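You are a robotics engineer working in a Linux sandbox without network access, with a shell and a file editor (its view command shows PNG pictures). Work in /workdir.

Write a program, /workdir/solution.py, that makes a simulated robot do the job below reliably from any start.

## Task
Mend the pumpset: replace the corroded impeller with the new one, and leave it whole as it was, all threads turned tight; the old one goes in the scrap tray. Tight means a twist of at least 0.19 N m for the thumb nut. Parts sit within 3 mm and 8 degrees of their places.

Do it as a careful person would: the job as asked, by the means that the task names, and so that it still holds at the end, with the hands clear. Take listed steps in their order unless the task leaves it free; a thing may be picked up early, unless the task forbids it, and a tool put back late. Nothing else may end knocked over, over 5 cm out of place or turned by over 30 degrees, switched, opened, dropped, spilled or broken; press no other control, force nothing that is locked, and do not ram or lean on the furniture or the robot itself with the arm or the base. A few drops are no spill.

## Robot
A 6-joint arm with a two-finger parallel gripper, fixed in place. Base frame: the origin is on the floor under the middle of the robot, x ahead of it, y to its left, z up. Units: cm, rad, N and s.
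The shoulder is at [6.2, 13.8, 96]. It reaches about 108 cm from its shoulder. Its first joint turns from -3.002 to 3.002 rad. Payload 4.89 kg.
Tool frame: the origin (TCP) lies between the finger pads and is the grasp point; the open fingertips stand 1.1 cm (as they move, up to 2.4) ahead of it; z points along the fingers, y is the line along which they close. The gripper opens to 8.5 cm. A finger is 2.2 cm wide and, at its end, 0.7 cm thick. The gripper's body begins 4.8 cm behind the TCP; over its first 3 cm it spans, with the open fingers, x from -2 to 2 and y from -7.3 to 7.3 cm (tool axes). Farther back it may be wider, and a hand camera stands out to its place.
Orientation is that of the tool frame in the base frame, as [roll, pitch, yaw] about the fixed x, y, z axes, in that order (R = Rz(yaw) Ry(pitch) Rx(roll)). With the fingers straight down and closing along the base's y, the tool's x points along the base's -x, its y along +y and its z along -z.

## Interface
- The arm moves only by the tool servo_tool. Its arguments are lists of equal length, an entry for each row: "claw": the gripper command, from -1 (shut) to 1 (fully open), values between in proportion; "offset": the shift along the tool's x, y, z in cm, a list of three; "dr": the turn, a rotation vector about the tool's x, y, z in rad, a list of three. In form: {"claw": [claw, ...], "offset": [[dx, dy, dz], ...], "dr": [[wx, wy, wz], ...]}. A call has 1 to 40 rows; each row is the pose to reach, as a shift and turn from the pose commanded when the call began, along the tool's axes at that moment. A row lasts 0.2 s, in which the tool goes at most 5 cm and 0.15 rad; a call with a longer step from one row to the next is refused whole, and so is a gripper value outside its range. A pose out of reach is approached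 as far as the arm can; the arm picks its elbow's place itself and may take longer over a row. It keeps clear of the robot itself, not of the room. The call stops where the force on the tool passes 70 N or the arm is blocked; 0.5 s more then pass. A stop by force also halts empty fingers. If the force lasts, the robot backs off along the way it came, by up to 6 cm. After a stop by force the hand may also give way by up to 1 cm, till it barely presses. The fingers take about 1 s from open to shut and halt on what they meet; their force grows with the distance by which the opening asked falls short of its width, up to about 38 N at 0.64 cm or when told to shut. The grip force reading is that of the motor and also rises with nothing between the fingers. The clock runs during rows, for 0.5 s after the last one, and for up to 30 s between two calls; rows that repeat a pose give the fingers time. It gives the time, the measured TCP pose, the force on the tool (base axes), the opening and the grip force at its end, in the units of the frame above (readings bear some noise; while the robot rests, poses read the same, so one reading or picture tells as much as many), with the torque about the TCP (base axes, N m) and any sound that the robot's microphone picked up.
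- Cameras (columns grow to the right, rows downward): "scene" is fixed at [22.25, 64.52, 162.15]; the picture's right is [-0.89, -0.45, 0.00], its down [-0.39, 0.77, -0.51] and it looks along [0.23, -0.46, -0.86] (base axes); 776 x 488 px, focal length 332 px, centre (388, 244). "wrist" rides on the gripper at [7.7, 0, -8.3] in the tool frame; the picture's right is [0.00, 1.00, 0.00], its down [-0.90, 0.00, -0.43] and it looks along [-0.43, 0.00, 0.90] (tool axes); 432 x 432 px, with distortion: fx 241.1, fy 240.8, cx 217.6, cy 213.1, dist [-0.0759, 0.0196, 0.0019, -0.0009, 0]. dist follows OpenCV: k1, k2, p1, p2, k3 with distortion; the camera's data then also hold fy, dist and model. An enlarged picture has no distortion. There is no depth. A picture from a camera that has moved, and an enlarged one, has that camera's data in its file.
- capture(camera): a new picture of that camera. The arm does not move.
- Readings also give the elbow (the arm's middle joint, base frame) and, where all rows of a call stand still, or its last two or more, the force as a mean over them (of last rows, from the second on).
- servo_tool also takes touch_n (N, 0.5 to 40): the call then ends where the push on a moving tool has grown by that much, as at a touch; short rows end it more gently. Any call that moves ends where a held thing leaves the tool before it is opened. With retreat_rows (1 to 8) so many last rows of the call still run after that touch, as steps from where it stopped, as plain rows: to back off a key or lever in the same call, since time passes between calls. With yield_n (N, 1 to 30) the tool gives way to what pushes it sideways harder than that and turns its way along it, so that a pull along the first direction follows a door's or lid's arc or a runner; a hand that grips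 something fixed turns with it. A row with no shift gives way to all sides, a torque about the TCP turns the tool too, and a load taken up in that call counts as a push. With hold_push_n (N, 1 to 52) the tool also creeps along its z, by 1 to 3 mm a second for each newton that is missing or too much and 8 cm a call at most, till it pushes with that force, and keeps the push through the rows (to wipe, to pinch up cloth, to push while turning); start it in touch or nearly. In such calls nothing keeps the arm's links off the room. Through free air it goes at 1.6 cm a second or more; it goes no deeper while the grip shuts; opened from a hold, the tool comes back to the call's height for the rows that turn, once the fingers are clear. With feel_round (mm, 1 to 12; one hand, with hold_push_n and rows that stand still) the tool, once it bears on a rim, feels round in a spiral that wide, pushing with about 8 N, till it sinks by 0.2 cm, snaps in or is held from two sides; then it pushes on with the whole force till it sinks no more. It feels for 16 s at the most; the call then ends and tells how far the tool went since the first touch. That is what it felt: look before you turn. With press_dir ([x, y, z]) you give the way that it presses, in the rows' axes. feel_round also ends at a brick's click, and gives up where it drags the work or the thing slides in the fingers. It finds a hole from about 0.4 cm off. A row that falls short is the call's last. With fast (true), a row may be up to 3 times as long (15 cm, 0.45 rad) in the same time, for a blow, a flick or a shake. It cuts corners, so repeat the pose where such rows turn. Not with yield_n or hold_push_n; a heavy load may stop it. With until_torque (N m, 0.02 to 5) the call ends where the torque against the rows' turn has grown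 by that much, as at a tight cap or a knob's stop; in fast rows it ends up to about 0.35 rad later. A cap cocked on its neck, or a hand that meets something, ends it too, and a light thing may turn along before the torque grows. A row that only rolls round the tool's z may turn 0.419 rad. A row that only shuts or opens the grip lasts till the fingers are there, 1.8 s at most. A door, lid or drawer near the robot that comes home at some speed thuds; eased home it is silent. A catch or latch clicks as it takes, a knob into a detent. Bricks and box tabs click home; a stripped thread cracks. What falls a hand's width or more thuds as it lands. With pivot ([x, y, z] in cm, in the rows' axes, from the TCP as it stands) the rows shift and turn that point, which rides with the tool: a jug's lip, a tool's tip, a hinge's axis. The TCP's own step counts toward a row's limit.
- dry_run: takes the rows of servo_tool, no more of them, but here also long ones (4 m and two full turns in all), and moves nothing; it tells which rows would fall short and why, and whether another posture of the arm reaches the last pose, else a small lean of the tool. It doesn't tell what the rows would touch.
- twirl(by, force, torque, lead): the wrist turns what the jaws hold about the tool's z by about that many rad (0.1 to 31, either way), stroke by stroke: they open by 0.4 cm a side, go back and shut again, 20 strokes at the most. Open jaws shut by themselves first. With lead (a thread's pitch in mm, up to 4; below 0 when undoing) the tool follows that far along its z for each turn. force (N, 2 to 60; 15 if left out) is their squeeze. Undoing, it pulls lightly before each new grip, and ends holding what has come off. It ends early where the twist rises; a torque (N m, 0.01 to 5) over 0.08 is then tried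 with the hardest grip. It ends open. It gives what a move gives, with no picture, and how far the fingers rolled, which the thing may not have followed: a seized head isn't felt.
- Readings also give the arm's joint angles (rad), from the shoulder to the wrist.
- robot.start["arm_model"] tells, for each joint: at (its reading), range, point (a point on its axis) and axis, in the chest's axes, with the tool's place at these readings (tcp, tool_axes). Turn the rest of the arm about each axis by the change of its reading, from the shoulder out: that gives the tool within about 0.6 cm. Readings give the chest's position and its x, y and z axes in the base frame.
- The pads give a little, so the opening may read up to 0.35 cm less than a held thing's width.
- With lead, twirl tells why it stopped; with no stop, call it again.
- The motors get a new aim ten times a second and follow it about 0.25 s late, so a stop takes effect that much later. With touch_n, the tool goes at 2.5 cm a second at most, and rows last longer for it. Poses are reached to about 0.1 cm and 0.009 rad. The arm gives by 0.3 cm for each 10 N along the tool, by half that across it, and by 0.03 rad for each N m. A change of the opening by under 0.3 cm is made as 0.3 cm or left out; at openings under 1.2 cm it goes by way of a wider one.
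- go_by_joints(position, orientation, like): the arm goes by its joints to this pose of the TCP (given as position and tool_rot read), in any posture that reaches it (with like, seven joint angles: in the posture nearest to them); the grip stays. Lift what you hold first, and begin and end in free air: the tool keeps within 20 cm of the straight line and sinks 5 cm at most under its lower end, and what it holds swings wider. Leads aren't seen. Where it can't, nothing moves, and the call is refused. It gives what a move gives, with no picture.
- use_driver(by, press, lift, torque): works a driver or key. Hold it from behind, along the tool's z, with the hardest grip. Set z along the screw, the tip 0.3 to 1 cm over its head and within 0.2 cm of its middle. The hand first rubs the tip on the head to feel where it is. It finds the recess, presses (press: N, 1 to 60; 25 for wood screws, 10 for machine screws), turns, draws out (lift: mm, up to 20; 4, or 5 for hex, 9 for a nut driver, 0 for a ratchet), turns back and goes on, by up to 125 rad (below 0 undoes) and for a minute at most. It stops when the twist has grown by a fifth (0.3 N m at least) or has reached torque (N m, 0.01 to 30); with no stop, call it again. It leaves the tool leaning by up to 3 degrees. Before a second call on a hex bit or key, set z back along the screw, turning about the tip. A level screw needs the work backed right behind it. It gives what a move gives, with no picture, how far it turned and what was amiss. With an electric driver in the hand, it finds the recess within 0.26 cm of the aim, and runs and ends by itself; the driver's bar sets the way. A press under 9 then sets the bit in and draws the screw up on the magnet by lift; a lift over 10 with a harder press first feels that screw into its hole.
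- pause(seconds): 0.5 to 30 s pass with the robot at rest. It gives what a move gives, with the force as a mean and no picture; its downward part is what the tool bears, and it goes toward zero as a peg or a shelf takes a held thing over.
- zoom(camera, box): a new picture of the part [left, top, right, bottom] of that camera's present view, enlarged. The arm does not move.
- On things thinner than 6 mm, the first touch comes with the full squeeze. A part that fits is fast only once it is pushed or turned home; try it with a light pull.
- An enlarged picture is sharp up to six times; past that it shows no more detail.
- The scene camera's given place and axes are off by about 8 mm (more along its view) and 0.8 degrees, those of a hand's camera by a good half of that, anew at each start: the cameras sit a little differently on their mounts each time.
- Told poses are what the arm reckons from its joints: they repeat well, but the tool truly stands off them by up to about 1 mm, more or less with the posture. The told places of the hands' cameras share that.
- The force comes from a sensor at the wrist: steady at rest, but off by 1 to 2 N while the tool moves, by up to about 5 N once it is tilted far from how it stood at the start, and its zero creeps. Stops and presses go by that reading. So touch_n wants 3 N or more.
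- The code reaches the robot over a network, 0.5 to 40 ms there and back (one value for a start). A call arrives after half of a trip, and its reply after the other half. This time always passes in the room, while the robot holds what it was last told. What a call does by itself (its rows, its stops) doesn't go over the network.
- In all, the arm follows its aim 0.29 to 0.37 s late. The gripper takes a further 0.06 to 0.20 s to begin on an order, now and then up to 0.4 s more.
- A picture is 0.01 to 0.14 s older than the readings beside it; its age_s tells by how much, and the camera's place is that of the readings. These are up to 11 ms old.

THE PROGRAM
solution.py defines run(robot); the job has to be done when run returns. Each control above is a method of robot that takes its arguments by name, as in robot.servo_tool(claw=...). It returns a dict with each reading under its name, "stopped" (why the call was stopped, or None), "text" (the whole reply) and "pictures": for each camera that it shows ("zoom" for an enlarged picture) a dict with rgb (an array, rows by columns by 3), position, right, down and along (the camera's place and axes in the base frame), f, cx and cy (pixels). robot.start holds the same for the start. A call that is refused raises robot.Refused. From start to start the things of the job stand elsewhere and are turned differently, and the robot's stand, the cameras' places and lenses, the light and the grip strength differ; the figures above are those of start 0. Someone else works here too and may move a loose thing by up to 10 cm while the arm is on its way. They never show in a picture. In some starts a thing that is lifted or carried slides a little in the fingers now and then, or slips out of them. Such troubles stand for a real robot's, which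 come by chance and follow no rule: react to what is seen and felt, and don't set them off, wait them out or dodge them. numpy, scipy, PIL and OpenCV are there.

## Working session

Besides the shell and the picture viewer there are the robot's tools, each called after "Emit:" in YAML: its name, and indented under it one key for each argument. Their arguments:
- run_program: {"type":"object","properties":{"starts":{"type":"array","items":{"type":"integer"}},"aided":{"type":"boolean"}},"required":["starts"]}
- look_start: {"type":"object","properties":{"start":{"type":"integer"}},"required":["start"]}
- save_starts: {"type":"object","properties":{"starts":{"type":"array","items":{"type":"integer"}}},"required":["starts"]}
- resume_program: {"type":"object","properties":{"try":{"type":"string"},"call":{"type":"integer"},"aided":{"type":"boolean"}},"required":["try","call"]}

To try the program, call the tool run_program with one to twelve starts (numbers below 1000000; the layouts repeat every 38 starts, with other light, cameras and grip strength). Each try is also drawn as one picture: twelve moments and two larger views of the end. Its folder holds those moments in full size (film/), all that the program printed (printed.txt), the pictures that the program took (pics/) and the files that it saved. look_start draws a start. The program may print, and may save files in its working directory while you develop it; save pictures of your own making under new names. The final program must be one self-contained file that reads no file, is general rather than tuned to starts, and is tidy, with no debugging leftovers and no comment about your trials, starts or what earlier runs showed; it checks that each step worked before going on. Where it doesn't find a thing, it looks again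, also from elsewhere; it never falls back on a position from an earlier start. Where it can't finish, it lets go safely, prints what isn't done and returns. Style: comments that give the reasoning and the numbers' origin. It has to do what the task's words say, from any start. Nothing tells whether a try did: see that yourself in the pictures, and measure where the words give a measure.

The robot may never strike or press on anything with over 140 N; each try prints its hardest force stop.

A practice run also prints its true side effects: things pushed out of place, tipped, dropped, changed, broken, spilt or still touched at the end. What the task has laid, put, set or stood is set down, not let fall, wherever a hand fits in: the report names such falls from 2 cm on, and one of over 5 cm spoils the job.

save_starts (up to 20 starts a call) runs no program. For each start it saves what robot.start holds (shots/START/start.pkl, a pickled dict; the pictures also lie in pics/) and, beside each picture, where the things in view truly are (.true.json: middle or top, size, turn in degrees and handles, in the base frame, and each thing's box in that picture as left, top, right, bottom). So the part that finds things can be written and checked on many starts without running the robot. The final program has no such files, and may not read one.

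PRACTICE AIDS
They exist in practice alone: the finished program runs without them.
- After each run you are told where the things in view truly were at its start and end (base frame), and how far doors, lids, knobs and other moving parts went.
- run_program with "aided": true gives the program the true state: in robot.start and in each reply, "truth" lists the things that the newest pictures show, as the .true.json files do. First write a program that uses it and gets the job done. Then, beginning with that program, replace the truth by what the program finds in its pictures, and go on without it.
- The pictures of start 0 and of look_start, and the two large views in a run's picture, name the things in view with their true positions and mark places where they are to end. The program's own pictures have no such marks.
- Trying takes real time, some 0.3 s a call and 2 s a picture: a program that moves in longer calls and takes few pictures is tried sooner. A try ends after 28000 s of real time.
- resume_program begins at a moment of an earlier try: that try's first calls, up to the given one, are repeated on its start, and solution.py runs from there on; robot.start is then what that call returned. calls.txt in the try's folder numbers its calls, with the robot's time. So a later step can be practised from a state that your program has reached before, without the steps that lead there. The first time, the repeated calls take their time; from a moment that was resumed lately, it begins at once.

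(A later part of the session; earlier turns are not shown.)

```bash
cd /workdir; ls; wc -l dev/core.py dev/tail.py; sed -n 1,420p dev/core.py
```

```text
dev
pics
runs
shots
solution.py
start0
 1048 dev/core.py
   70 dev/tail.py
 1118 total
"""Mend the pumpset: swap its corroded impeller for the new one.

The pump stands upright on a bench. Three thumb nuts hold its cover down on three studs, and under
the cover the impeller is a push fit on a square shaft. The program

  1. finds the pump, calibrates the hand camera on it and finds the new impeller and free bench,
  2. undoes the nuts, lifts the cover and parks them on the bench,
  3. pulls the old impeller and sets it down in the scrap tray,
  4. presses the new one home, puts the cover back, runs the nuts on and tightens them.

Things are found roughly by colour and then exactly by fitting their outlines to the picture, also
while they are in the fingers. A step that fails is tried again from a fresh look.
Units: cm, rad, N and N m.
"""
import cv2
import numpy as np
from scipy.spatial.transform import Rotation

UP = np.array([0.0, 0.0, 1.0])
FLAT = np.array([1.0, 1.0, 0.0])


class Mishap(Exception):
    """A step went wrong in a way that a new try may mend."""


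# ---------------------------------------------------------------------------------------- geometry

def turn(rotvec):
    return Rotation.from_rotvec(rotvec).as_matrix()


def unit(v):
    return v / np.linalg.norm(v, axis=-1, keepdims=True)


def apart(a, b):
    """Level distance between points."""
    return np.linalg.norm((a - b) * FLAT, axis=-1)


def wrap(angle):
    return (angle + np.pi) % (2 * np.pi) - np.pi


def ramp(value, low, high):
    return np.clip((value - low) / (high - low), 0, 1)


def tipping(a, b):
    """The smallest turn, as a rotation vector, that takes direction a to direction b."""
    axis = np.cross(a, b)
    sine = np.linalg.norm(axis)
    return axis / max(sine, 1e-9) * np.arctan2(sine, a @ b)


def circle(radius, z=0.0, count=24, phase=0.0):
    a = phase + np.arange(count) * 2 * np.pi / count
    return np.c_[radius * np.cos(a), radius * np.sin(a), np.full(count, z)]


def disc(radius, z=0.0):
    return np.vstack([circle(radius * share, z, count) for share, count in ((0.3, 4), (0.6, 8), (0.85, 14))])


def grid(half, step):
    line = np.arange(-round(half / step), round(half / step) + 1) * step
    x, y = np.meshgrid(line, line)
    return np.c_[x.ravel(), y.ravel(), np.zeros(x.size)]


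class Pose:
    """A place p and axes R. Calling it takes points from its own frame to the outer one."""

    def __init__(self, p, R=np.eye(3)):
        self.p, self.R = np.array(p, float), np.array(R, float)

    def __call__(self, points):
        return points @ self.R.T + self.p

    def __matmul__(self, other):
        return Pose(self(other.p), self.R @ other.R)

    def inv(self):
        return Pose(-self.R.T @ self.p, self.R.T)

    def moved(self, shift=(0, 0, 0), rotvec=(0, 0, 0)):
        return Pose(self.p + shift, turn(rotvec) @ self.R)

    def spun(self, angle):
        """Turned about its own z."""
        return Pose(self.p, self.R @ turn(UP * angle))

    def at(self, z):
        return Pose(self.p * FLAT + UP * z, self.R)

    def level(self):
        """Stood upright by the smallest turn."""
        return self.moved(rotvec=tipping(self.R[:, 2], UP))

    @property
    def lean(self):
        return np.arccos(min(1.0, abs(self.R[2, 2])))


# ---------------------------------------------------------------------------------------- the parts
# Sizes are measured from enlarged pictures of the parts. Each part's frame is the middle of its foot.

ALWAYS, NEAR, FAR = 0, 1, -1  # an edge shows: always, where its wall faces the camera, or where it doesn't


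def ring(radius, z, count, side=ALWAYS, at=(0, 0, 0), phase=0.0):
    """Points of a round edge, as rows of place, outward direction and side."""
    out = circle(1, 0, count, phase)
    return np.c_[out * radius + UP * z + at, out, np.full(count, side)]


def square(width, z):
    return np.array([[*((out / 2 + np.cross(UP, out) * share) * width + UP * z), *out, ALWAYS]
                     for out in circle(1, 0, 4) for share in np.linspace(-0.4, 0.4, 12)])


class Shape:
    """The edges of a thing, and the upright cylinders (x, y, radius, foot, top) that it is made of."""

    def __init__(self, edges, solids):
        self.edges, self.solids = np.vstack(edges), np.array(solids, float)

    def plus(self, other, places):
        return Shape([self.edges] + [other.edges + [x, y, z, 0, 0, 0, 0] for x, y, z in places],
                     np.vstack([self.solids] + [other.solids + [x, y, 0, z, z] for x, y, z in places]))

    def outline(self, view, pose):
        """The edge points that the camera sees, their pixels, and the edge's normal in the picture."""
        points, out, side = self.edges[:, :3], self.edges[:, 3:6], self.edges[:, 6]
        sight = pose.inv()(view.camera().p) - points
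        keep = side * np.sum(sight * out, 1) >= 0
        for x, y, radius, foot, top in self.solids:
            # Within the cylinder's height, how near to its axis does the line of sight pass?
            low, high = np.sort(np.clip(([[foot], [top]] - points[:, 2]) / sight[:, 2], 0, 1), 0)
            axis, flat = [x, y] - points[:, :2], sight[:, :2]
            nearest = np.clip(np.sum(axis * flat, 1) / (np.sum(flat * flat, 1) + 1e-9), low, high)
            keep &= (high - low < 1e-3) | (np.linalg.norm(axis - nearest[:, None] * flat, axis=1) > radius - 0.05)
        points, out = points[keep], out[keep]
        px = view.project(pose(points))
        along = unit(view.project(pose(points + 0.01 * np.cross(UP, out))) - px)
        return points, px, along[:, ::-1] * [1, -1]


STUDS = circle(4.7, 0, 3)
PLATE_TOP, BOSS_TOP = 0.7, 2.35  # of the cover
STUD_TOP = 1.9                   # over the flange that the cover lies on
FLANGE = 16.2                    # over the bench
PITCH = 0.1                      # of the studs' right-hand thread
THREAD = 0.62                    # a nut rises this far before it is off: 6.2 turns
SHAFT_TOP = 2.0                  # over the impeller's seat; the fit is tight over the last 1.3
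TRAY = np.array([7.0, 5.5, 0.0])  # half its outer length and width
TRAY_FLOOR, TRAY_RIM = 0.4, 2.5

NUT = Shape([ring(1.27, 2.4, 36), ring(1.26, 1.2, 36, NEAR), ring(0.3, 2.4, 20)], [(0, 0, 1.26, 1.2, 2.4)])
PLATE = Shape([ring(5.79, 0.57, 96, FAR), ring(1.5, BOSS_TOP, 32), ring(1.67, 1.0, 32, NEAR)],
              [(0, 0, 5.7, 0, 0.57), (0, 0, 1.67, 1.0, 2.2)])
COVER = Shape([PLATE.edges, ring(5.68, PLATE_TOP, 96, NEAR)] + [ring(0.34, PLATE_TOP, 24, at=s) for s in STUDS],
              PLATE.solids)
CLOSED_PUMP = PLATE.plus(NUT, STUDS + UP * PLATE_TOP)
# The bore, the hub's top and foot, and the roots and tips of the 36 vanes.
IMPELLER = Shape([square(0.86, 2.4), ring(1.0, 2.4, 32), ring(1.1, 1.0, 32, NEAR), ring(1.25, 0.8, 32, NEAR),
                  ring(2.35, 0.8, 36, phase=np.pi / 36), ring(2.95, 0.8, 36)],
                 [(0, 0, 2.3, 0, 0.8), (0, 0, 1.1, 1.0, 2.3)])


class Part:
    """A loose part: how it looks, how it is gripped, and where it is believed to be."""

    def __init__(self, name, colour, shape, radius, width, tips, folds):
        self.name, self.colour, self.shape, self.radius = name, colour, shape, radius
        self.width = width  # across the knob that the fingers take
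        self.tips = tips    # height of the fingertips over its foot, as deep as is clear of what is below
        self.folds = folds  # it looks and fits the same after 1 / folds of a turn
        self.pose = self.seat = None
        self.grip = None    # its pose in the tool's frame while it is held

    def stands(self, pose):
        """The poses in which the part lies just as in this one, least turned from its present one first."""
        poses = [pose.spun(2 * np.pi * k / self.folds) for k in range(self.folds)]
        return poses if self.pose is None else sorted(poses, key=lambda p: -p.R[:, 0] @ self.pose.R[:, 0])


# ---------------------------------------------------------------------------------------- seeing

def tip_length(opening):
    """How far the fingertips stand ahead of the TCP: they swing on an arc, from 1.1 open to 2.4 shut."""
    return np.sqrt(5.7 ** 2 - (opening / 2 - 0.6) ** 2) - 3.29


class View:
    """A picture with its camera. mount is the camera's offset from its told pose: shift, then turn."""

    def __init__(self, picture, mount):
        self.told = Pose(picture["position"], np.c_[picture["right"], picture["down"], picture["along"]])
        self.focal = np.array([picture["f"], picture.get("fy", picture["f"])])
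        self.centre = np.array([picture["cx"], picture["cy"]])
        self.dist = np.array(picture.get("dist", np.zeros(5)))
        self.mount = mount
        # In logarithms, edges and hues are the same in light and in shade; 12 keeps the grain of blacks down.
        self.log = np.log(cv2.GaussianBlur(picture["rgb"].astype(np.float32), (0, 0), 0.8) + 12)
        self.seen = np.zeros(self.log.shape[:2], np.uint8)
        self.seen[2:-2, 2:-2] = 1
        self.maps = {}

    def camera(self, mount=None):
        mount = self.mount if mount is None else mount
        return self.told @ Pose(mount[:3], turn(mount[3:]))

    def project(self, points, mount=None):
        q = self.camera(mount).inv()(points)
        xy = q[..., :2] / np.maximum(q[..., 2:], 0.01)
        if self.dist.any():
            k1, k2, p1, p2, k3 = self.dist
            x, y = np.clip(xy[..., 0], -3, 3), np.clip(xy[..., 1], -3, 3)
            r2 = np.minimum(x * x + y * y, 2.5)  # the lens model holds only as far as the picture's corners
            k = 1 + r2 * (k1 + r2 * (k2 + r2 * k3))
            xy = np.stack([x * k + 2 * p1 * x * y + p2 * (r2 + 2 * x * x),
                           y * k + 2 * p2 * x * y + p1 * (r2 + 2 * y * y)], -1)
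        return xy * self.focal + self.centre

    def scale(self, points):
        """Pixels per cm at these points."""
        return self.focal[0] / np.maximum(self.camera().inv()(points)[..., 2], 1.0)

    @staticmethod
    def read(image, px):
        col = np.clip(px[..., 0] + 0.5, 0, image.shape[1] - 1).astype(int)
        row = np.clip(px[..., 1] + 0.5, 0, image.shape[0] - 1).astype(int)
        return image[row, col]

    def paint(self, image, corners, value):
        cv2.fillConvexPoly(image, cv2.convexHull(self.project(corners).round().astype(np.int32)), value)

    def hide_hand(self, tool, opening):
        """Leaves out the pixels that show the gripper's pads, links and palm."""
        y, tip = opening / 2 - 0.03, tip_length(opening) + 0.05
        pad = [(x, y + out, z) for x in (-1.15, 1.15) for out in (0, 0.9) for z in (tip, tip - 4)]
        link = [(x, y + out, z) for x in (-1.9, 1.9)
                for out, z in ((0.6, tip - 2.4), (1.6, tip - 2.4), (0.2, -6), (5.5, -6))]
        palm = [(x, out, -5.0) for x in (-4, 2) for out in (0, 6)]
        for corners in (pad, link, palm):
            for side in (1, -1):
                self.paint(self.seen, tool(np.array(corners) * [1, side, 1]), 0)

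    def colour(self, name):
        """How well, from 0 to 1, each pixel matches a colour. The bench's wood is the reference for the light."""
        if not self.maps:
            r, g, b = np.moveaxis(self.log, 2, 0)
            warm, yellow = r - b, 2 * g - r - b
            plain = (self.seen > 0) & (warm > 0.2) & (warm < 0.9) & (r - g < 0.42) & (g > 4.1)
            warmer, yellower, lighter = (c - np.median(c[plain] if plain.any() else c) for c in (warm, yellow, g))
            wood = (np.abs(warmer) < 0.33) & (np.abs(yellower) < 0.16) & (lighter > -0.8)
            self.maps = {"blue": ramp(-warm, 0.35, 0.7),
                         "red": ramp(r - g, 0.6, 0.85),
                         "green": ramp(g - r, 0.1, 0.25) * ramp(g - b, 0.0, 0.1),
                         "brass": ramp(yellower, 0.06, 0.22) * ramp(warm, -0.05, 0.1),
                         "black": ramp(-lighter, 0.4, 0.85) * ramp(-np.abs(warmer + 0.55), -0.45, -0.25),
                         "wood": cv2.medianBlur(wood.astype(np.uint8), 5)}  # without the seams between planks
        return self.maps[name]

    def spots(self, template, places, yaws=(0.0,), least=0.3, count=4):
        """The best few distinct poses for a template of (points, colour, weight), with their scores."""
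        places = places[self.read(self.seen, self.project(places)) > 0]
        scores = np.zeros((len(yaws), len(places)))
        for row, yaw in zip(scores, yaws):
            for points, colour, weight in template:
                px = self.project(places[:, None] + points @ turn(UP * yaw).T)
                seen = self.read(self.seen, px)
                matches = np.sum(self.read(self.colour(colour), px) * seen, 1)
                row += weight * matches / np.maximum(seen.sum(1), 0.7 * len(points))
        found, size = [], np.linalg.norm(template[0][0][:, :2], axis=1).max()
        while len(found) < count and scores.size and scores.max() > least:
            k, i = np.unravel_index(scores.argmax(), scores.shape)
            # The scores have a flat top, so take its middle.
            top = (scores[k] > scores[k, i] - 0.03) & (apart(places, places[i]) < size)
            found.append((scores[k, i], Pose(places[top].mean(0)).spun(yaws[k])))
            scores[:, apart(places, places[i]) < 1.5 * size] = 0
        return found

    def room(self, points, ignore=None):
        """How far each point is at least from anything, judged by the bare bench that shows behind it.

        It is negative where no bench shows. The part to be ignored counts as bench."""
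        bare = self.colour("wood") & self.seen
        if ignore:
            self.paint(bare, ignore.pose(np.vstack([circle(ignore.radius + 0.6, z) for z in (0, 2.4)])), 1)
        depth = cv2.distanceTransform(bare, cv2.DIST_L2, 5) - cv2.distanceTransform(1 - bare, cv2.DIST_L2, 5)
        return self.read(depth, self.project(points)) / self.scale(points)

    def edges(self, px, normal, reach):
        """Along each normal, the distance in pixels to the likeliest edge, its strength, and if it is in sight."""
        steps = np.arange(-np.ceil(2 * reach) - 2, np.ceil(2 * reach) + 3) / 2
        line = px[:, None] + steps[:, None] * normal[:, None]
        along = normal[:, None, ::-1] * [1, -1]
        profile = np.mean([cv2.remap(self.log, (line + s * along).astype(np.float32), None, cv2.INTER_LINEAR)
                           for s in (-1.5, 0, 1.5)], 0)
        slope = np.linalg.norm(profile[:, 2:] - profile[:, :-2], axis=2)
        before, here, after, steps = slope[:, :-2], slope[:, 1:-1], slope[:, 2:], steps[2:-2]
        merit = np.sqrt(here) * (here >= before) * (here > after) * np.exp(-(steps / reach) ** 2)
        best = np.arange(len(px)), merit.argmax(1)
        vertex = (before - after)[best] / np.minimum((before - 2 * here + after)[best], -1e-6) / 4
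        return (steps[best[1]] + np.clip(vertex, -0.25, 0.25), here[best] * (merit[best] > 0),
                self.read(self.seen, line).all(1))


def fit(shape, pose, views, spread, mount_spread=(0,) * 6, reach=0.3):
    """Fits a shape's outline to the views by robust least squares, seeking edges from reach down to 0.06 cm.

    spread tells how far the pose may be off (x, y, z and turns about them; 0 is fixed), and mount_spread
    the same for the views' common mount, which is then corrected in place.
    Returns the support, which is the share of the outline that lies on an edge, and the pose."""
    sigma = np.r_[spread, mount_spread].astype(float)
    free, x, mount = np.flatnonzero(sigma), np.zeros(12), views[0].mount.copy()
    for reach in np.geomspace(reach, 0.06, 3 + int(8 * reach)):
        now, rows = pose.moved(x[:3], x[3:6]), []
        for view in views:
            points, px, normal = shape.outline(view, now)
            scale = view.scale(now.p)
            miss, strength, seen = view.edges(px, normal, max(2.0, reach * scale))
            slopes = [np.sum((view.project(pose.moved(y[:3], y[3:6])(points), mount + y[6:]) - px) * normal, 1) / 1e-4
                      for y in x + 1e-4 * np.eye(12)[free]]
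            rows.append(np.c_[ramp(strength, 0.025, 0.07), miss / scale, np.transpose(slopes) / scale][seen])
        rows = np.vstack(rows)
        if len(rows) < 30:
            return 0.0, now
        weight, miss, J, step = rows[:, 0], rows[:, 1], rows[:, 2:], np.zeros(len(free))
        for _ in range(6):
            w = weight / (1 + (2.5 * (miss - J @ step) / reach) ** 2) / 0.1 ** 2  # neighbours err alike: 0.1 cm each
            step = np.linalg.solve(J.T * w @ J + np.diag(sigma[free] ** -2.0),
                                   J.T @ (w * miss) - x[free] / sigma[free] ** 2)
        x[free] += step
        views[0].mount[:] = mount + x[6:]
    return float(np.mean(weight * (np.abs(miss - J @ step) < 0.045))), pose.moved(x[:3], x[3:6])


def best_fit(shape, poses, view, spread):
    return max((fit(shape, pose, [view], spread) for pose in poses), key=lambda result: result[0])


SURE = 0.68  # support: a true fit has 0.8 to 1, a false one under 0.6


# ---------------------------------------------------------------------------------------- the arm

class Arm:
    """Moves in the base frame, and raises Mishap when a move is blocked or the load is lost."""

    def __init__(self, robot):
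        self.robot, self.state = robot, robot.start
        self.shoulder = np.add(robot.start["chest position"], robot.start["arm_model"]["point"][0])
        self.aim, self.claw, self.held = self.pose, 1.0, None

    @property
    def pose(self):
        return Pose(self.state["position"], Rotation.from_euler("xyz", self.state["tool_rot"]).as_matrix())

    @property
    def opening(self):
        return self.state["gripper_width"]

    def posture(self, tool):
        """For a tool pose: the first joint, the last joint, the spare reach, and the corners of the wrist.

        By the arm model the wrist runs 24.2 back from the TCP, 10 inward and 12.8 to the right to the
        forearm's end, and upper arm and forearm are together 81.7 long."""
        corner = tool.p - 24.2 * tool.R[:, 2]
        dx, dy, _ = corner - self.shoulder
        swing = np.arctan2(dy, dx) - np.arcsin(min(1.0, 12.8 / np.hypot(dx, dy)))
        left = np.array([-np.sin(swing), np.cos(swing), 0])
        inward = unit(np.cross(left, tool.R[:, 2]))
        end = corner + 10 * inward - 12.8 * left
        roll = np.arctan2(-tool.R[:, 1] @ inward, tool.R[:, 0] @ inward)
        return swing, roll, 81.7 - np.linalg.norm(end - self.shoulder), np.array([corner, corner + 10 * inward, end])

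    def reaches(self, tool):
        _, roll, spare, _ = self.posture(tool)
        return spare > 0.3 and abs(roll) < 2.9  # the last joint ends at 3.05

    def down(self, p, roll=0.0):
        """The tool straight down at p with the last joint at roll; at 0 the camera is on the robot's side."""
        tool = Pose(p, np.diag([-1.0, 1.0, -1.0]))
        return tool.spun(roll - self.posture(tool)[1])

    def raised(self, tool, z):
        """The pose lifted to z at least, and drawn toward the robot as far as that height asks."""
        tool = tool.at(max(z, tool.p[2]))
        while self.posture(tool)[2] < 0.3 and apart(tool.p, self.shoulder) > 40:
            tool = tool.moved(0.2 * unit((self.shoulder - tool.p) * FLAT))
        return tool

    def send(self, offsets, turns, claws=None, **stop):
        """One servo call; tells whether it ended early at the touch or twist that was asked for."""
        self.state = self.robot.servo_tool(claw=claws or [self.claw] * len(offsets), offset=np.array(offsets).tolist(),
                                           dr=np.array(turns).tolist(), **stop)
        stopped = self.state["stopped"]
        self.aim = self.pose if stopped else self.aim @ Pose(offsets[-1], turn(turns[-1]))
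        if self.held and self.opening < self.held.width - 1.2:
            part, self.held = self.held, None
            part.pose = Pose(self.aim.p, part.pose.R).level()
            raise Mishap(f"the {part.name} slipped out of the fingers")
        if stopped and not stop:
            raise Mishap(f"the arm was stopped: {stopped}")
        return bool(stopped)

    def move(self, goal, step=3.5, touch=None):
        """Goes straight to goal at step cm a row, or till the force has grown by touch; tells if it has."""
        start = self.aim
        lean = tipping(start.R[:, 2], goal.R[:, 2])
        rest = (turn(lean) @ start.R).T @ goal.R
        twist = np.arctan2(rest[1, 0], rest[0, 0])
        # Of the two ways round, take the one on which the last joint stays within its range.
        (swing0, roll0, *_), (swing1, roll1, *_) = self.posture(start), self.posture(goal)
        twist += 2 * np.pi * round((roll1 - roll0 - wrap(swing1 - swing0) - twist) / (2 * np.pi))
        angle = np.linalg.norm(lean) + abs(twist)
```

```bash
cd /workdir; sed -n 420,760p dev/core.py
```

```text
        angle = np.linalg.norm(lean) + abs(twist)
        rows = int(max(np.linalg.norm(goal.p - start.p) / step, angle / 0.14)) + 1
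        shares = np.r_[np.arange(1, rows + 1) / rows, 1, 1]  # the arm lags by two rows
        path = [start.moved((goal.p - start.p) * s, lean * s).spun(twist * s) for s in shares]
        size = 40 if angle < 3 else 20  # a rotation vector tells no more than half a turn
        for first in range(0, len(path), size):
            steps = [self.aim.inv() @ pose for pose in path[first:first + size]]
            if self.send([s.p for s in steps], [Rotation.from_matrix(s.R).as_rotvec() for s in steps],
                         **({"touch_n": touch} if touch else {})):
                return True
        return False

    def settle(self, goal):
        """Goes to goal in free air and takes out what error the readings still show."""
        self.move(goal)
        self.aim = self.pose
        if np.linalg.norm(self.aim.p - goal.p) > 0.03:
            self.move(goal)

    def open(self, width):
        self.held, self.claw = None, width / 4.25 - 1
        self.send([np.zeros(3)] * 2, [np.zeros(3)] * 2)

    def shut(self):
        self.open(0.0)

    def stroke(self, width, roll, feed=0.0, rate=0.41, torque=None):
        """Sets the fingers, then rolls the last joint to roll while going feed along the tool.

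        Tells whether the twist grew by torque on the way. Rows that only roll may turn 0.419 rad."""
        self.claw = width / 4.25 - 1
        angle = roll - self.posture(self.aim)[1]
        rows = int(abs(angle) / rate) + 1
        shares = np.arange(rows + 1) / rows
        return self.send(np.outer(shares, UP * feed), np.outer(shares, UP * angle),
                         **({"until_torque": torque} if torque else {}))


def hand_balls(opening):
    """Balls (x, y, z, radius) in the tool's frame that hold the fingers, the gripper and its camera."""
    y, tip = opening / 2, tip_length(opening)
    finger = [(x, y + 0.38, tip - back, 0.42) for x in (-0.7, 0, 0.7) for back in (0.42, 1.2)]
    finger += [(0, y + 0.7, tip - 3, 1.3), (0, y + 1.0, tip - 5.2, 1.6), (0, 2.5 + 0.65 * y, -6.5, 2.0)]
    body = [(0, 0, -8, 3.5), (0, 0, -11.5, 3.9), (4.5, 0, -11, 2.5), (8.5, 0, -10, 3.5)]
    return np.vstack([finger, np.multiply(finger, [1, -1, 1, 1]), body])


# ---------------------------------------------------------------------------------------- the job

SWING = 2.7       # a stroke rolls the last joint from one side to the other by this much
NUT_OPEN = 3.4    # clears the nut's corners (2.6) and still passes the cover's boss
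TIGHT = 0.31      # N m: well over the 0.19 asked, and half of the twist at which the fingers slip
TRIES = 5


class Job:
    def __init__(self, robot):
        self.robot, self.arm = robot, Arm(robot)
        self.mount = np.zeros(6)
        self.first_tool, self.first_view = self.arm.pose, View(robot.start["pictures"]["wrist"], self.mount)
        self.bench = 74.0  # a usual bench height, for the first search; touching the pump gives the true one
        self.pump = None   # the middle of its flange, with x toward a stud
        self.overviews = []
        self.nuts = [Part("thumb nut", "black", NUT, 1.3, 2.5, 0.55, 12) for _ in STUDS]
        self.cover = Part("cover", "blue", COVER, 5.8, 3.3, 1.05, 3)
        self.old = Part("corroded impeller", "green", IMPELLER, 2.95, 2.2, 1.05, 4)
        self.new = Part("new impeller", "brass", IMPELLER, 2.95, 2.2, 1.05, 4)
        self.parts = self.nuts + [self.cover, self.old, self.new]
        self.tray = None

    # ------------------------------------------------------------------ getting about

    @property
    def transit(self):
        """A TCP height at which a held part, even one that has slid, passes over the pump's nuts."""
        return self.bench + FLANGE + 9.2

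    def travel(self, goal):
        """Up, across and down."""
        for pose in (self.arm.raised(self.arm.aim, self.transit), self.arm.raised(goal, self.transit), goal):
            step = self.arm.aim.inv() @ pose
            if np.linalg.norm(step.p) > 0.05 or np.trace(step.R) < 2.9999:
                self.arm.move(pose)

    def hover(self, point, height, roll=0.0):
        """Brings the camera over a point, with the TCP at this height over the bench."""
        place = self.arm.raised(self.arm.down(point * FLAT), self.bench + height).p
        self.travel(self.arm.down(place, roll))

    def obstacles(self, but):
        """The pump and the other parts as upright cylinders (x, y, radius, top)."""
        x, y, z = self.pump.p
        # Its ports and terminal box reach out 8.3 below the flange, its base plate's corners 10.
        solids = [(x, y, 5.8, z), (x, y, 8.3, z - 1.2), (x, y, 10.0, self.bench + 1.5)]
        solids += [(*stud[:2], 0.3, z + STUD_TOP) for stud in self.pump(STUDS)]
        for part in self.parts:
            if part is not but and part.pose is not None:
                solids += [(*part.pose.p[:2], radius, part.pose.p[2] + top) for _, _, radius, _, top in part.shape.solids]
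        return np.array(solids)

    def clearance(self, tool, opening, part):
        """The least gap that hand and wrist keep to the bench, pump and other parts on the way down to tool."""
        gaps, balls, solids = [], hand_balls(opening), self.obstacles(part)
        top = self.arm.raised(tool, self.transit).p
        for share in (0, 0.15, 0.3, 0.6):
            pose = tool.moved((top - tool.p) * share)
            # The wrist and forearm are tubes of radius 4.8 from the gripper's back toward the shoulder.
            corners = np.vstack([pose(-15 * UP), self.arm.posture(pose)[3]])
            corners = np.vstack([corners, corners[-1] + 15 * unit(self.arm.shoulder - corners[-1])])
            tubes = np.vstack([np.linspace(a, b, 4) for a, b in zip(corners, corners[1:])])
            centres, radii = np.vstack([pose(balls[:, :3]), tubes]), np.r_[balls[:, 3], [4.8] * len(tubes)]
            out = np.linalg.norm(centres[:, None, :2] - solids[:, :2], axis=2) - solids[:, 2]
            over = centres[:, 2:] - solids[:, 3]
            gap = np.where((out > 0) & (over > 0), np.hypot(out, over), np.maximum(out, over)).min(1)
            gaps.append(np.min(np.minimum(gap, centres[:, 2] - self.bench) - radii))
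        return min(gaps)

    # ------------------------------------------------------------------ looking

    def look(self, at=None, radius=0.0):
        """A picture from the hand camera: whole, or enlarged round a point."""
        if at is None:
            picture = self.robot.capture(camera="wrist")["pictures"]["wrist"]
        else:
            # The camera rides on the tool, so the first picture's camera tells where the point shows now.
            point, size = (self.first_tool @ self.arm.pose.inv())(at), len(self.first_view.seen)
            half = np.clip(radius * self.first_view.scale(point), size / 12, size / 2)
            middle = np.clip(self.first_view.project(point), half, size - half)
            box = np.r_[middle - half, middle + half].round().astype(int).tolist()
            picture = self.robot.zoom(camera="wrist", box=box)["pictures"]["zoom"]
        view = View(picture, self.mount)
        view.hide_hand(self.arm.pose, self.arm.opening)
        return view

    def look_around(self, near=None):
        """Yields whole pictures: from over a likely place, then from all round the pump."""
        inward = self.arm.down(self.pump.p).R[:, 0]
        aside = np.cross(UP, inward)
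        stations = [] if near is None else [(near, 31, 0.0)]
        stations += [(self.pump.p + inward * a + aside * b, height, roll) for a, b, height, roll in (
            (14, 16, 40, 0), (14, -16, 40, 0), (0, 18, 34, 1.6), (0, -18, 34, -1.6), (0, 0, 40, 2.7),
            (30, 0, 40, 0), (14, 36, 40, 0), (14, -36, 40, 0))]
        for point, height, roll in stations:
            self.hover(point, height, roll)
            view = self.look()
            if self.arm.held:
                part = self.arm.held
                view.paint(view.seen, (self.arm.pose @ part.grip)(circle(part.radius + 0.5, 0.5)), 0)
            yield view

    def examine(self, part, guess, slack=0.35):
        """Fits a part near a guess in an enlarged picture; its pose, or None if it isn't there."""
        view = self.look(guess(UP * 1.2), 1.15 * part.radius + 1 + slack)
        spread = [0.5, 0.5, 0.15, 0.015, 0.015, 0.1 * (part.shape is not NUT)]
        _, pose = best_fit(part.shape, [guess.moved(s) for s in grid(slack, 0.35)], view, spread)
        # Seeds are so close that the cover's holes and the impeller's vanes move by less than their width.
        seeds = {COVER: 24, IMPELLER: 18, NUT: 1}[part.shape]
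        support, pose = best_fit(part.shape, [pose.spun(2 * np.pi * k / part.folds / seeds) for k in range(seeds)],
                                 view, spread)
        return part.stands(pose)[0] if support > SURE else None

    def spot(self, part, view):
        """Seeks a part in a whole picture, on the bench and on top of the pump; True if it is found."""
        template = [(disc(part.radius), part.colour, 1.0), (circle(part.radius + 1.0), part.colour, -1.0)]
        middle = 1.9 if part.shape is NUT else 0.7  # the height at which it is widest
        on_bench = view.camera().p * FLAT + UP * self.bench + grid(45, 0.3 + part.radius / 12)
        on_pump = self.pump.p + UP * (PLATE_TOP if part.shape is NUT else 0) + grid(6, 0.2)
        spots = [spot for places in (on_bench, on_pump) for spot in view.spots(template, places + UP * middle, least=0.2)]
        near = self.pump.p if part.pose is None else part.pose.p
        for _, pose in sorted(spots, key=lambda spot: apart(spot[1].p, near) / 100 - spot[0])[:5]:
            guess = pose.moved(-UP * middle)
            twins = [other for other in self.parts if other is not part and other.colour == part.colour]
            if all(np.linalg.norm(other.pose.p - guess.p) > 1.8 for other in twins):
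                found = self.examine(part, guess)
                if found:
                    part.pose = found
                    return True
        return False

    def find(self, part):
        """Finds a part wherever it is now."""
        for view in self.look_around(None if part.pose is None else part.pose.p):
            if self.spot(part, view):
                return view
        raise Mishap(f"the {part.name} is nowhere to be seen")

    def spot_tray(self, view):
        """Seeks the red scrap tray in a whole picture; True if it is found."""
        border = np.array([p for p in grid(1, 0.25) if np.abs(p).max() == 1])
        template = [(border * (TRAY - 0.6), "red", 0.6), (grid(1, 0.5) * (TRAY - 2), "red", 0.4),
                    (border * (TRAY + 1.2), "red", -1.0)]
        places = view.camera().p * FLAT + UP * (self.bench + TRAY_RIM) + grid(40, 2)
        for _, rough in view.spots([(disc(4), "red", 1.0)], places, least=0.6, count=2):
            for _, pose in view.spots(template, rough.p + grid(4, 0.4), np.arange(0, np.pi, np.pi / 18), 0.7, 1):
                self.tray = pose.at(self.bench + TRAY_FLOOR)
                return True
        return False

    def find_tray(self):
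        if not any(map(self.spot_tray, self.look_around(self.tray and self.tray.p))):
            raise Mishap("the scrap tray is nowhere to be seen")

    def inspect(self):
        """Measures how the held part sits in the fingers; it may have slid, and then mostly downward."""
        part, tool = self.arm.held, self.arm.pose
        guess = tool @ part.grip
        view = self.look(guess(UP * 1.2), 1.15 * part.radius + 1.2)
        spread = [0.12, 0.12, 0.5, 0.015, 0.015, 0.05 * (part.shape is not NUT)]
        support, pose = best_fit(part.shape, [guess.moved(UP * z) for z in (0, -0.3, -0.6, -0.9, -1.2, 0.3, 0.6)],
                                 view, spread)
        if support < SURE:
            raise Mishap(f"the {part.name} is not as it should be in the fingers")
        part.pose, part.grip = pose, tool.inv() @ pose

    def is_seated(self, part, height=0.0, within=0.15):
        """Looks from just over its seat whether the part lies there, height over its final place."""
        self.arm.move(self.arm.raised(self.arm.aim, part.seat.p[2] + 7.5))
        view = self.look(part.seat(UP * 1.2), 1.15 * part.radius + 1.2)
        seat = part.stands(part.seat)[0]
        spread = [0.05, 0.05, 1.0, 0.03, 0.03, 0.05 * (part.shape is not NUT)]
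        support, pose = best_fit(part.shape, [seat.moved(UP * z) for z in np.arange(0, 2.1, 0.3)], view, spread)
        if support > SURE:
            part.pose = pose
        return (support > SURE and apart(pose.p, seat.p) < 0.22 and pose.p[2] < seat.p[2] + height + within
                and pose.lean < 0.08)

    # ------------------------------------------------------------------ finding the pump

    def find_pump(self):
        """Finds the pump roughly: a blue disc, and from the hand also its three black nuts."""
        plate = [(disc(5.8, PLATE_TOP), "blue", 1.0), (circle(8.0, PLATE_TOP), "blue", -0.7)]
        whole = plate + [(np.vstack([disc(1.1, 2.6) + stud for stud in STUDS]), "black", 1.0)]
        places = self.arm.shoulder * FLAT + UP * (self.bench + FLANGE) + grid(100, 1.0)
        places = places[np.abs(apart(places, self.arm.shoulder) - 65) < 35]
        scene = View(self.robot.start["pictures"]["scene"], np.zeros(6))
        stations = [pose.p for _, pose in scene.spots(plate, places, least=0.2, count=3)]
        # Should the scene camera not show it, sweep the hand camera round the robot's front.
        stations += [self.arm.shoulder + turn(UP * a) @ [62, 0, 0] for a in (0.0, 0.7, 1.4, 2.1, -0.7, -1.4)]
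        for point in stations:
            self.hover(point, 37)
            for _, rough in self.look().spots(plate, places, least=0.35, count=2):
                self.hover(rough.p, 32)
                view = self.look()
                for _, pose in view.spots(whole, rough.p + grid(3.5, 0.25), np.arange(0, 2.09, 0.07), 0.9, 1):
                    view = self.look(pose.p, 8.5)
                    support, pose = fit(CLOSED_PUMP, pose, [view], [1, 1, 1.5, 0, 0, 0.1], reach=0.7)
                    if support > 0.5:  # lower than SURE, as the camera isn't calibrated yet
                        return pose
        raise Mishap("the pump is nowhere to be seen")

    def measure_pump(self):
        """Measures the pump to a fraction of a millimetre, and with it the hand camera's true mount.

        Seen with the hand at three rolls, an error in the mount goes round with the hand while the pump
        stays put, so the two can be told apart. Only their heights can't; a touch on the boss gives that."""
        self.mount[:] = 0
        self.arm.open(8.5)
        rough = self.find_pump()
        views, seeming = [self.look(rough.p, 8.5)], []
        for roll in (2.09, -2.09, 0.0):
            self.travel(self.arm.raised(self.arm.down(rough.p, roll), rough.p[2] + 10))
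            views.append(self.look(rough.p, 8.5))
            seeming.append(max((fit(CLOSED_PUMP, rough.moved(s), views[-1:], [1, 1, 1, 0, 0, 0.05], reach=0.6)
                                for s in grid(1.4, 0.7)), key=lambda result: result[0])[1])
        middle = np.mean([pose.p for pose in seeming], 0)
        self.arm.shut()
        self.arm.move(self.arm.down(middle + UP * (BOSS_TOP + tip_length(0) + 2.8)))
        if not self.arm.move(self.arm.aim.moved(-UP * 5.4), step=0.15, touch=4):
            raise Mishap("the cover's boss isn't where it was seen")
        pump = Pose(middle, seeming[-1].R).at(self.arm.pose.p[2] - tip_length(0) - BOSS_TOP)
        self.arm.move(self.arm.aim.moved(UP * 2))
        self.mount[:3] = views[-1].told.R.T @ (pump.p - seeming[-1].p)
        support, pump = fit(CLOSED_PUMP, pump, views, [0.5, 0.5, 0, 0, 0, 0.05], [0.5] * 3 + [0.01] * 3, reach=0.6)
        if support < SURE:
            raise Mishap("the pump can't be measured")
        self.pump, self.bench = pump, pump.p[2] - FLANGE
        self.cover.pose = self.cover.seat = pump
        for nut, stud in zip(self.nuts, STUDS):
            nut.pose = nut.seat = pump @ Pose(stud + UP * PLATE_TOP)

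    def survey(self):
        """Maps the bare bench, and makes sure of the spare and the tray before anything is taken apart."""
        self.arm.open(8.5)
        self.overviews = []
        for view in self.look_around():
            self.overviews.append(view)
            found = [self.new.pose or self.spot(self.new, view), self.tray or self.spot_tray(view)]
            if all(found) and len(self.overviews) >= 2:
                return
        raise Mishap("the scrap tray is nowhere to be seen" if self.new.pose else "there is no new impeller to be seen")

    # ------------------------------------------------------------------ picking and placing

    def grasp(self, part, pose, roll=0.0, lean=0.0):
        """The tool pose that holds a part at pose: along its axis, or leaning about the line of the pads."""
        tool = self.arm.down(pose(UP * part.tips), roll).moved(rotvec=tipping(UP, pose.R[:, 2]))
        # A leaning finger dips one corner, 1.1 from its middle.
        tool = Pose(tool.p + pose.R[:, 2] * 1.1 * abs(np.sin(lean)), tool.R @ turn([0, lean, 0]))
        return Pose(tool(-UP * tip_length(part.width)), tool.R)

    def plan_grasp(self, part, opening, views):
        """The roll and lean that keep the hand clearest, of known things and of all that isn't bare bench."""
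        balls, ways = hand_balls(opening), []
        for lean in (0.0, -0.15, 0.15, -0.3, 0.3, -0.42, 0.42):
            for roll in np.arange(-9, 10) * 0.3:
                tool = self.grasp(part, part.pose, roll, lean)
                gap = self.clearance(tool, opening, part) if self.arm.reaches(tool) else -1
                if gap > 0:
                    ways.append((min(gap, 0.5) - 0.1 * abs(roll) - 3 * abs(lean), roll, lean, tool(balls[:, :3])))
        if not ways:
            raise Mishap(f"the {part.name} is out of the hand's reach")
        centres = np.array([way[3] for way in ways])
        room = np.max([view.room(centres, part) for view in views], 0) - balls[:, 3]
        doubt = np.clip(1.0 - room, 0, 5).sum(1)
        best = np.argmax([way[0] for way in ways] - 0.15 * doubt)
        return ways[best][1], ways[best][2], doubt[best]

    def close_on(self, part, tool):
        """From just over the grasp, goes down to it and grips the part."""
        self.arm.settle(tool.moved(UP * 2.6))
        if self.arm.move(tool, step=0.4, touch=6):
            raise Mishap(f"the fingers met something on the way to the {part.name}")
        self.arm.shut()
        if abs(self.arm.opening - part.width) > 0.4:
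            raise Mishap(f"the fingers missed the {part.name}")
        self.arm.held, part.grip = part, self.arm.pose.inv() @ part.pose

    def take(self, part):
        """Finds a part wherever it lies, grips it and lifts it clear; nothing to do if it is in hand."""
        if self.arm.held is part:
            return
        self.arm.open(8.5)
        views, opening = [self.find(part)], part.width + 2.0
        on_pump = part.pose.p[2] > self.bench + FLANGE - 2
        if on_pump:
            views, opening = [], part.width + 0.9
        roll, lean, doubt = self.plan_grasp(part, opening, views or self.overviews[:1])
        if doubt > 0.5 and not on_pump:  # something is near: see it from both sides
            for side in (1.8, -1.8):
                self.hover(part.pose.p, 31, side)
                views.append(self.look())
```

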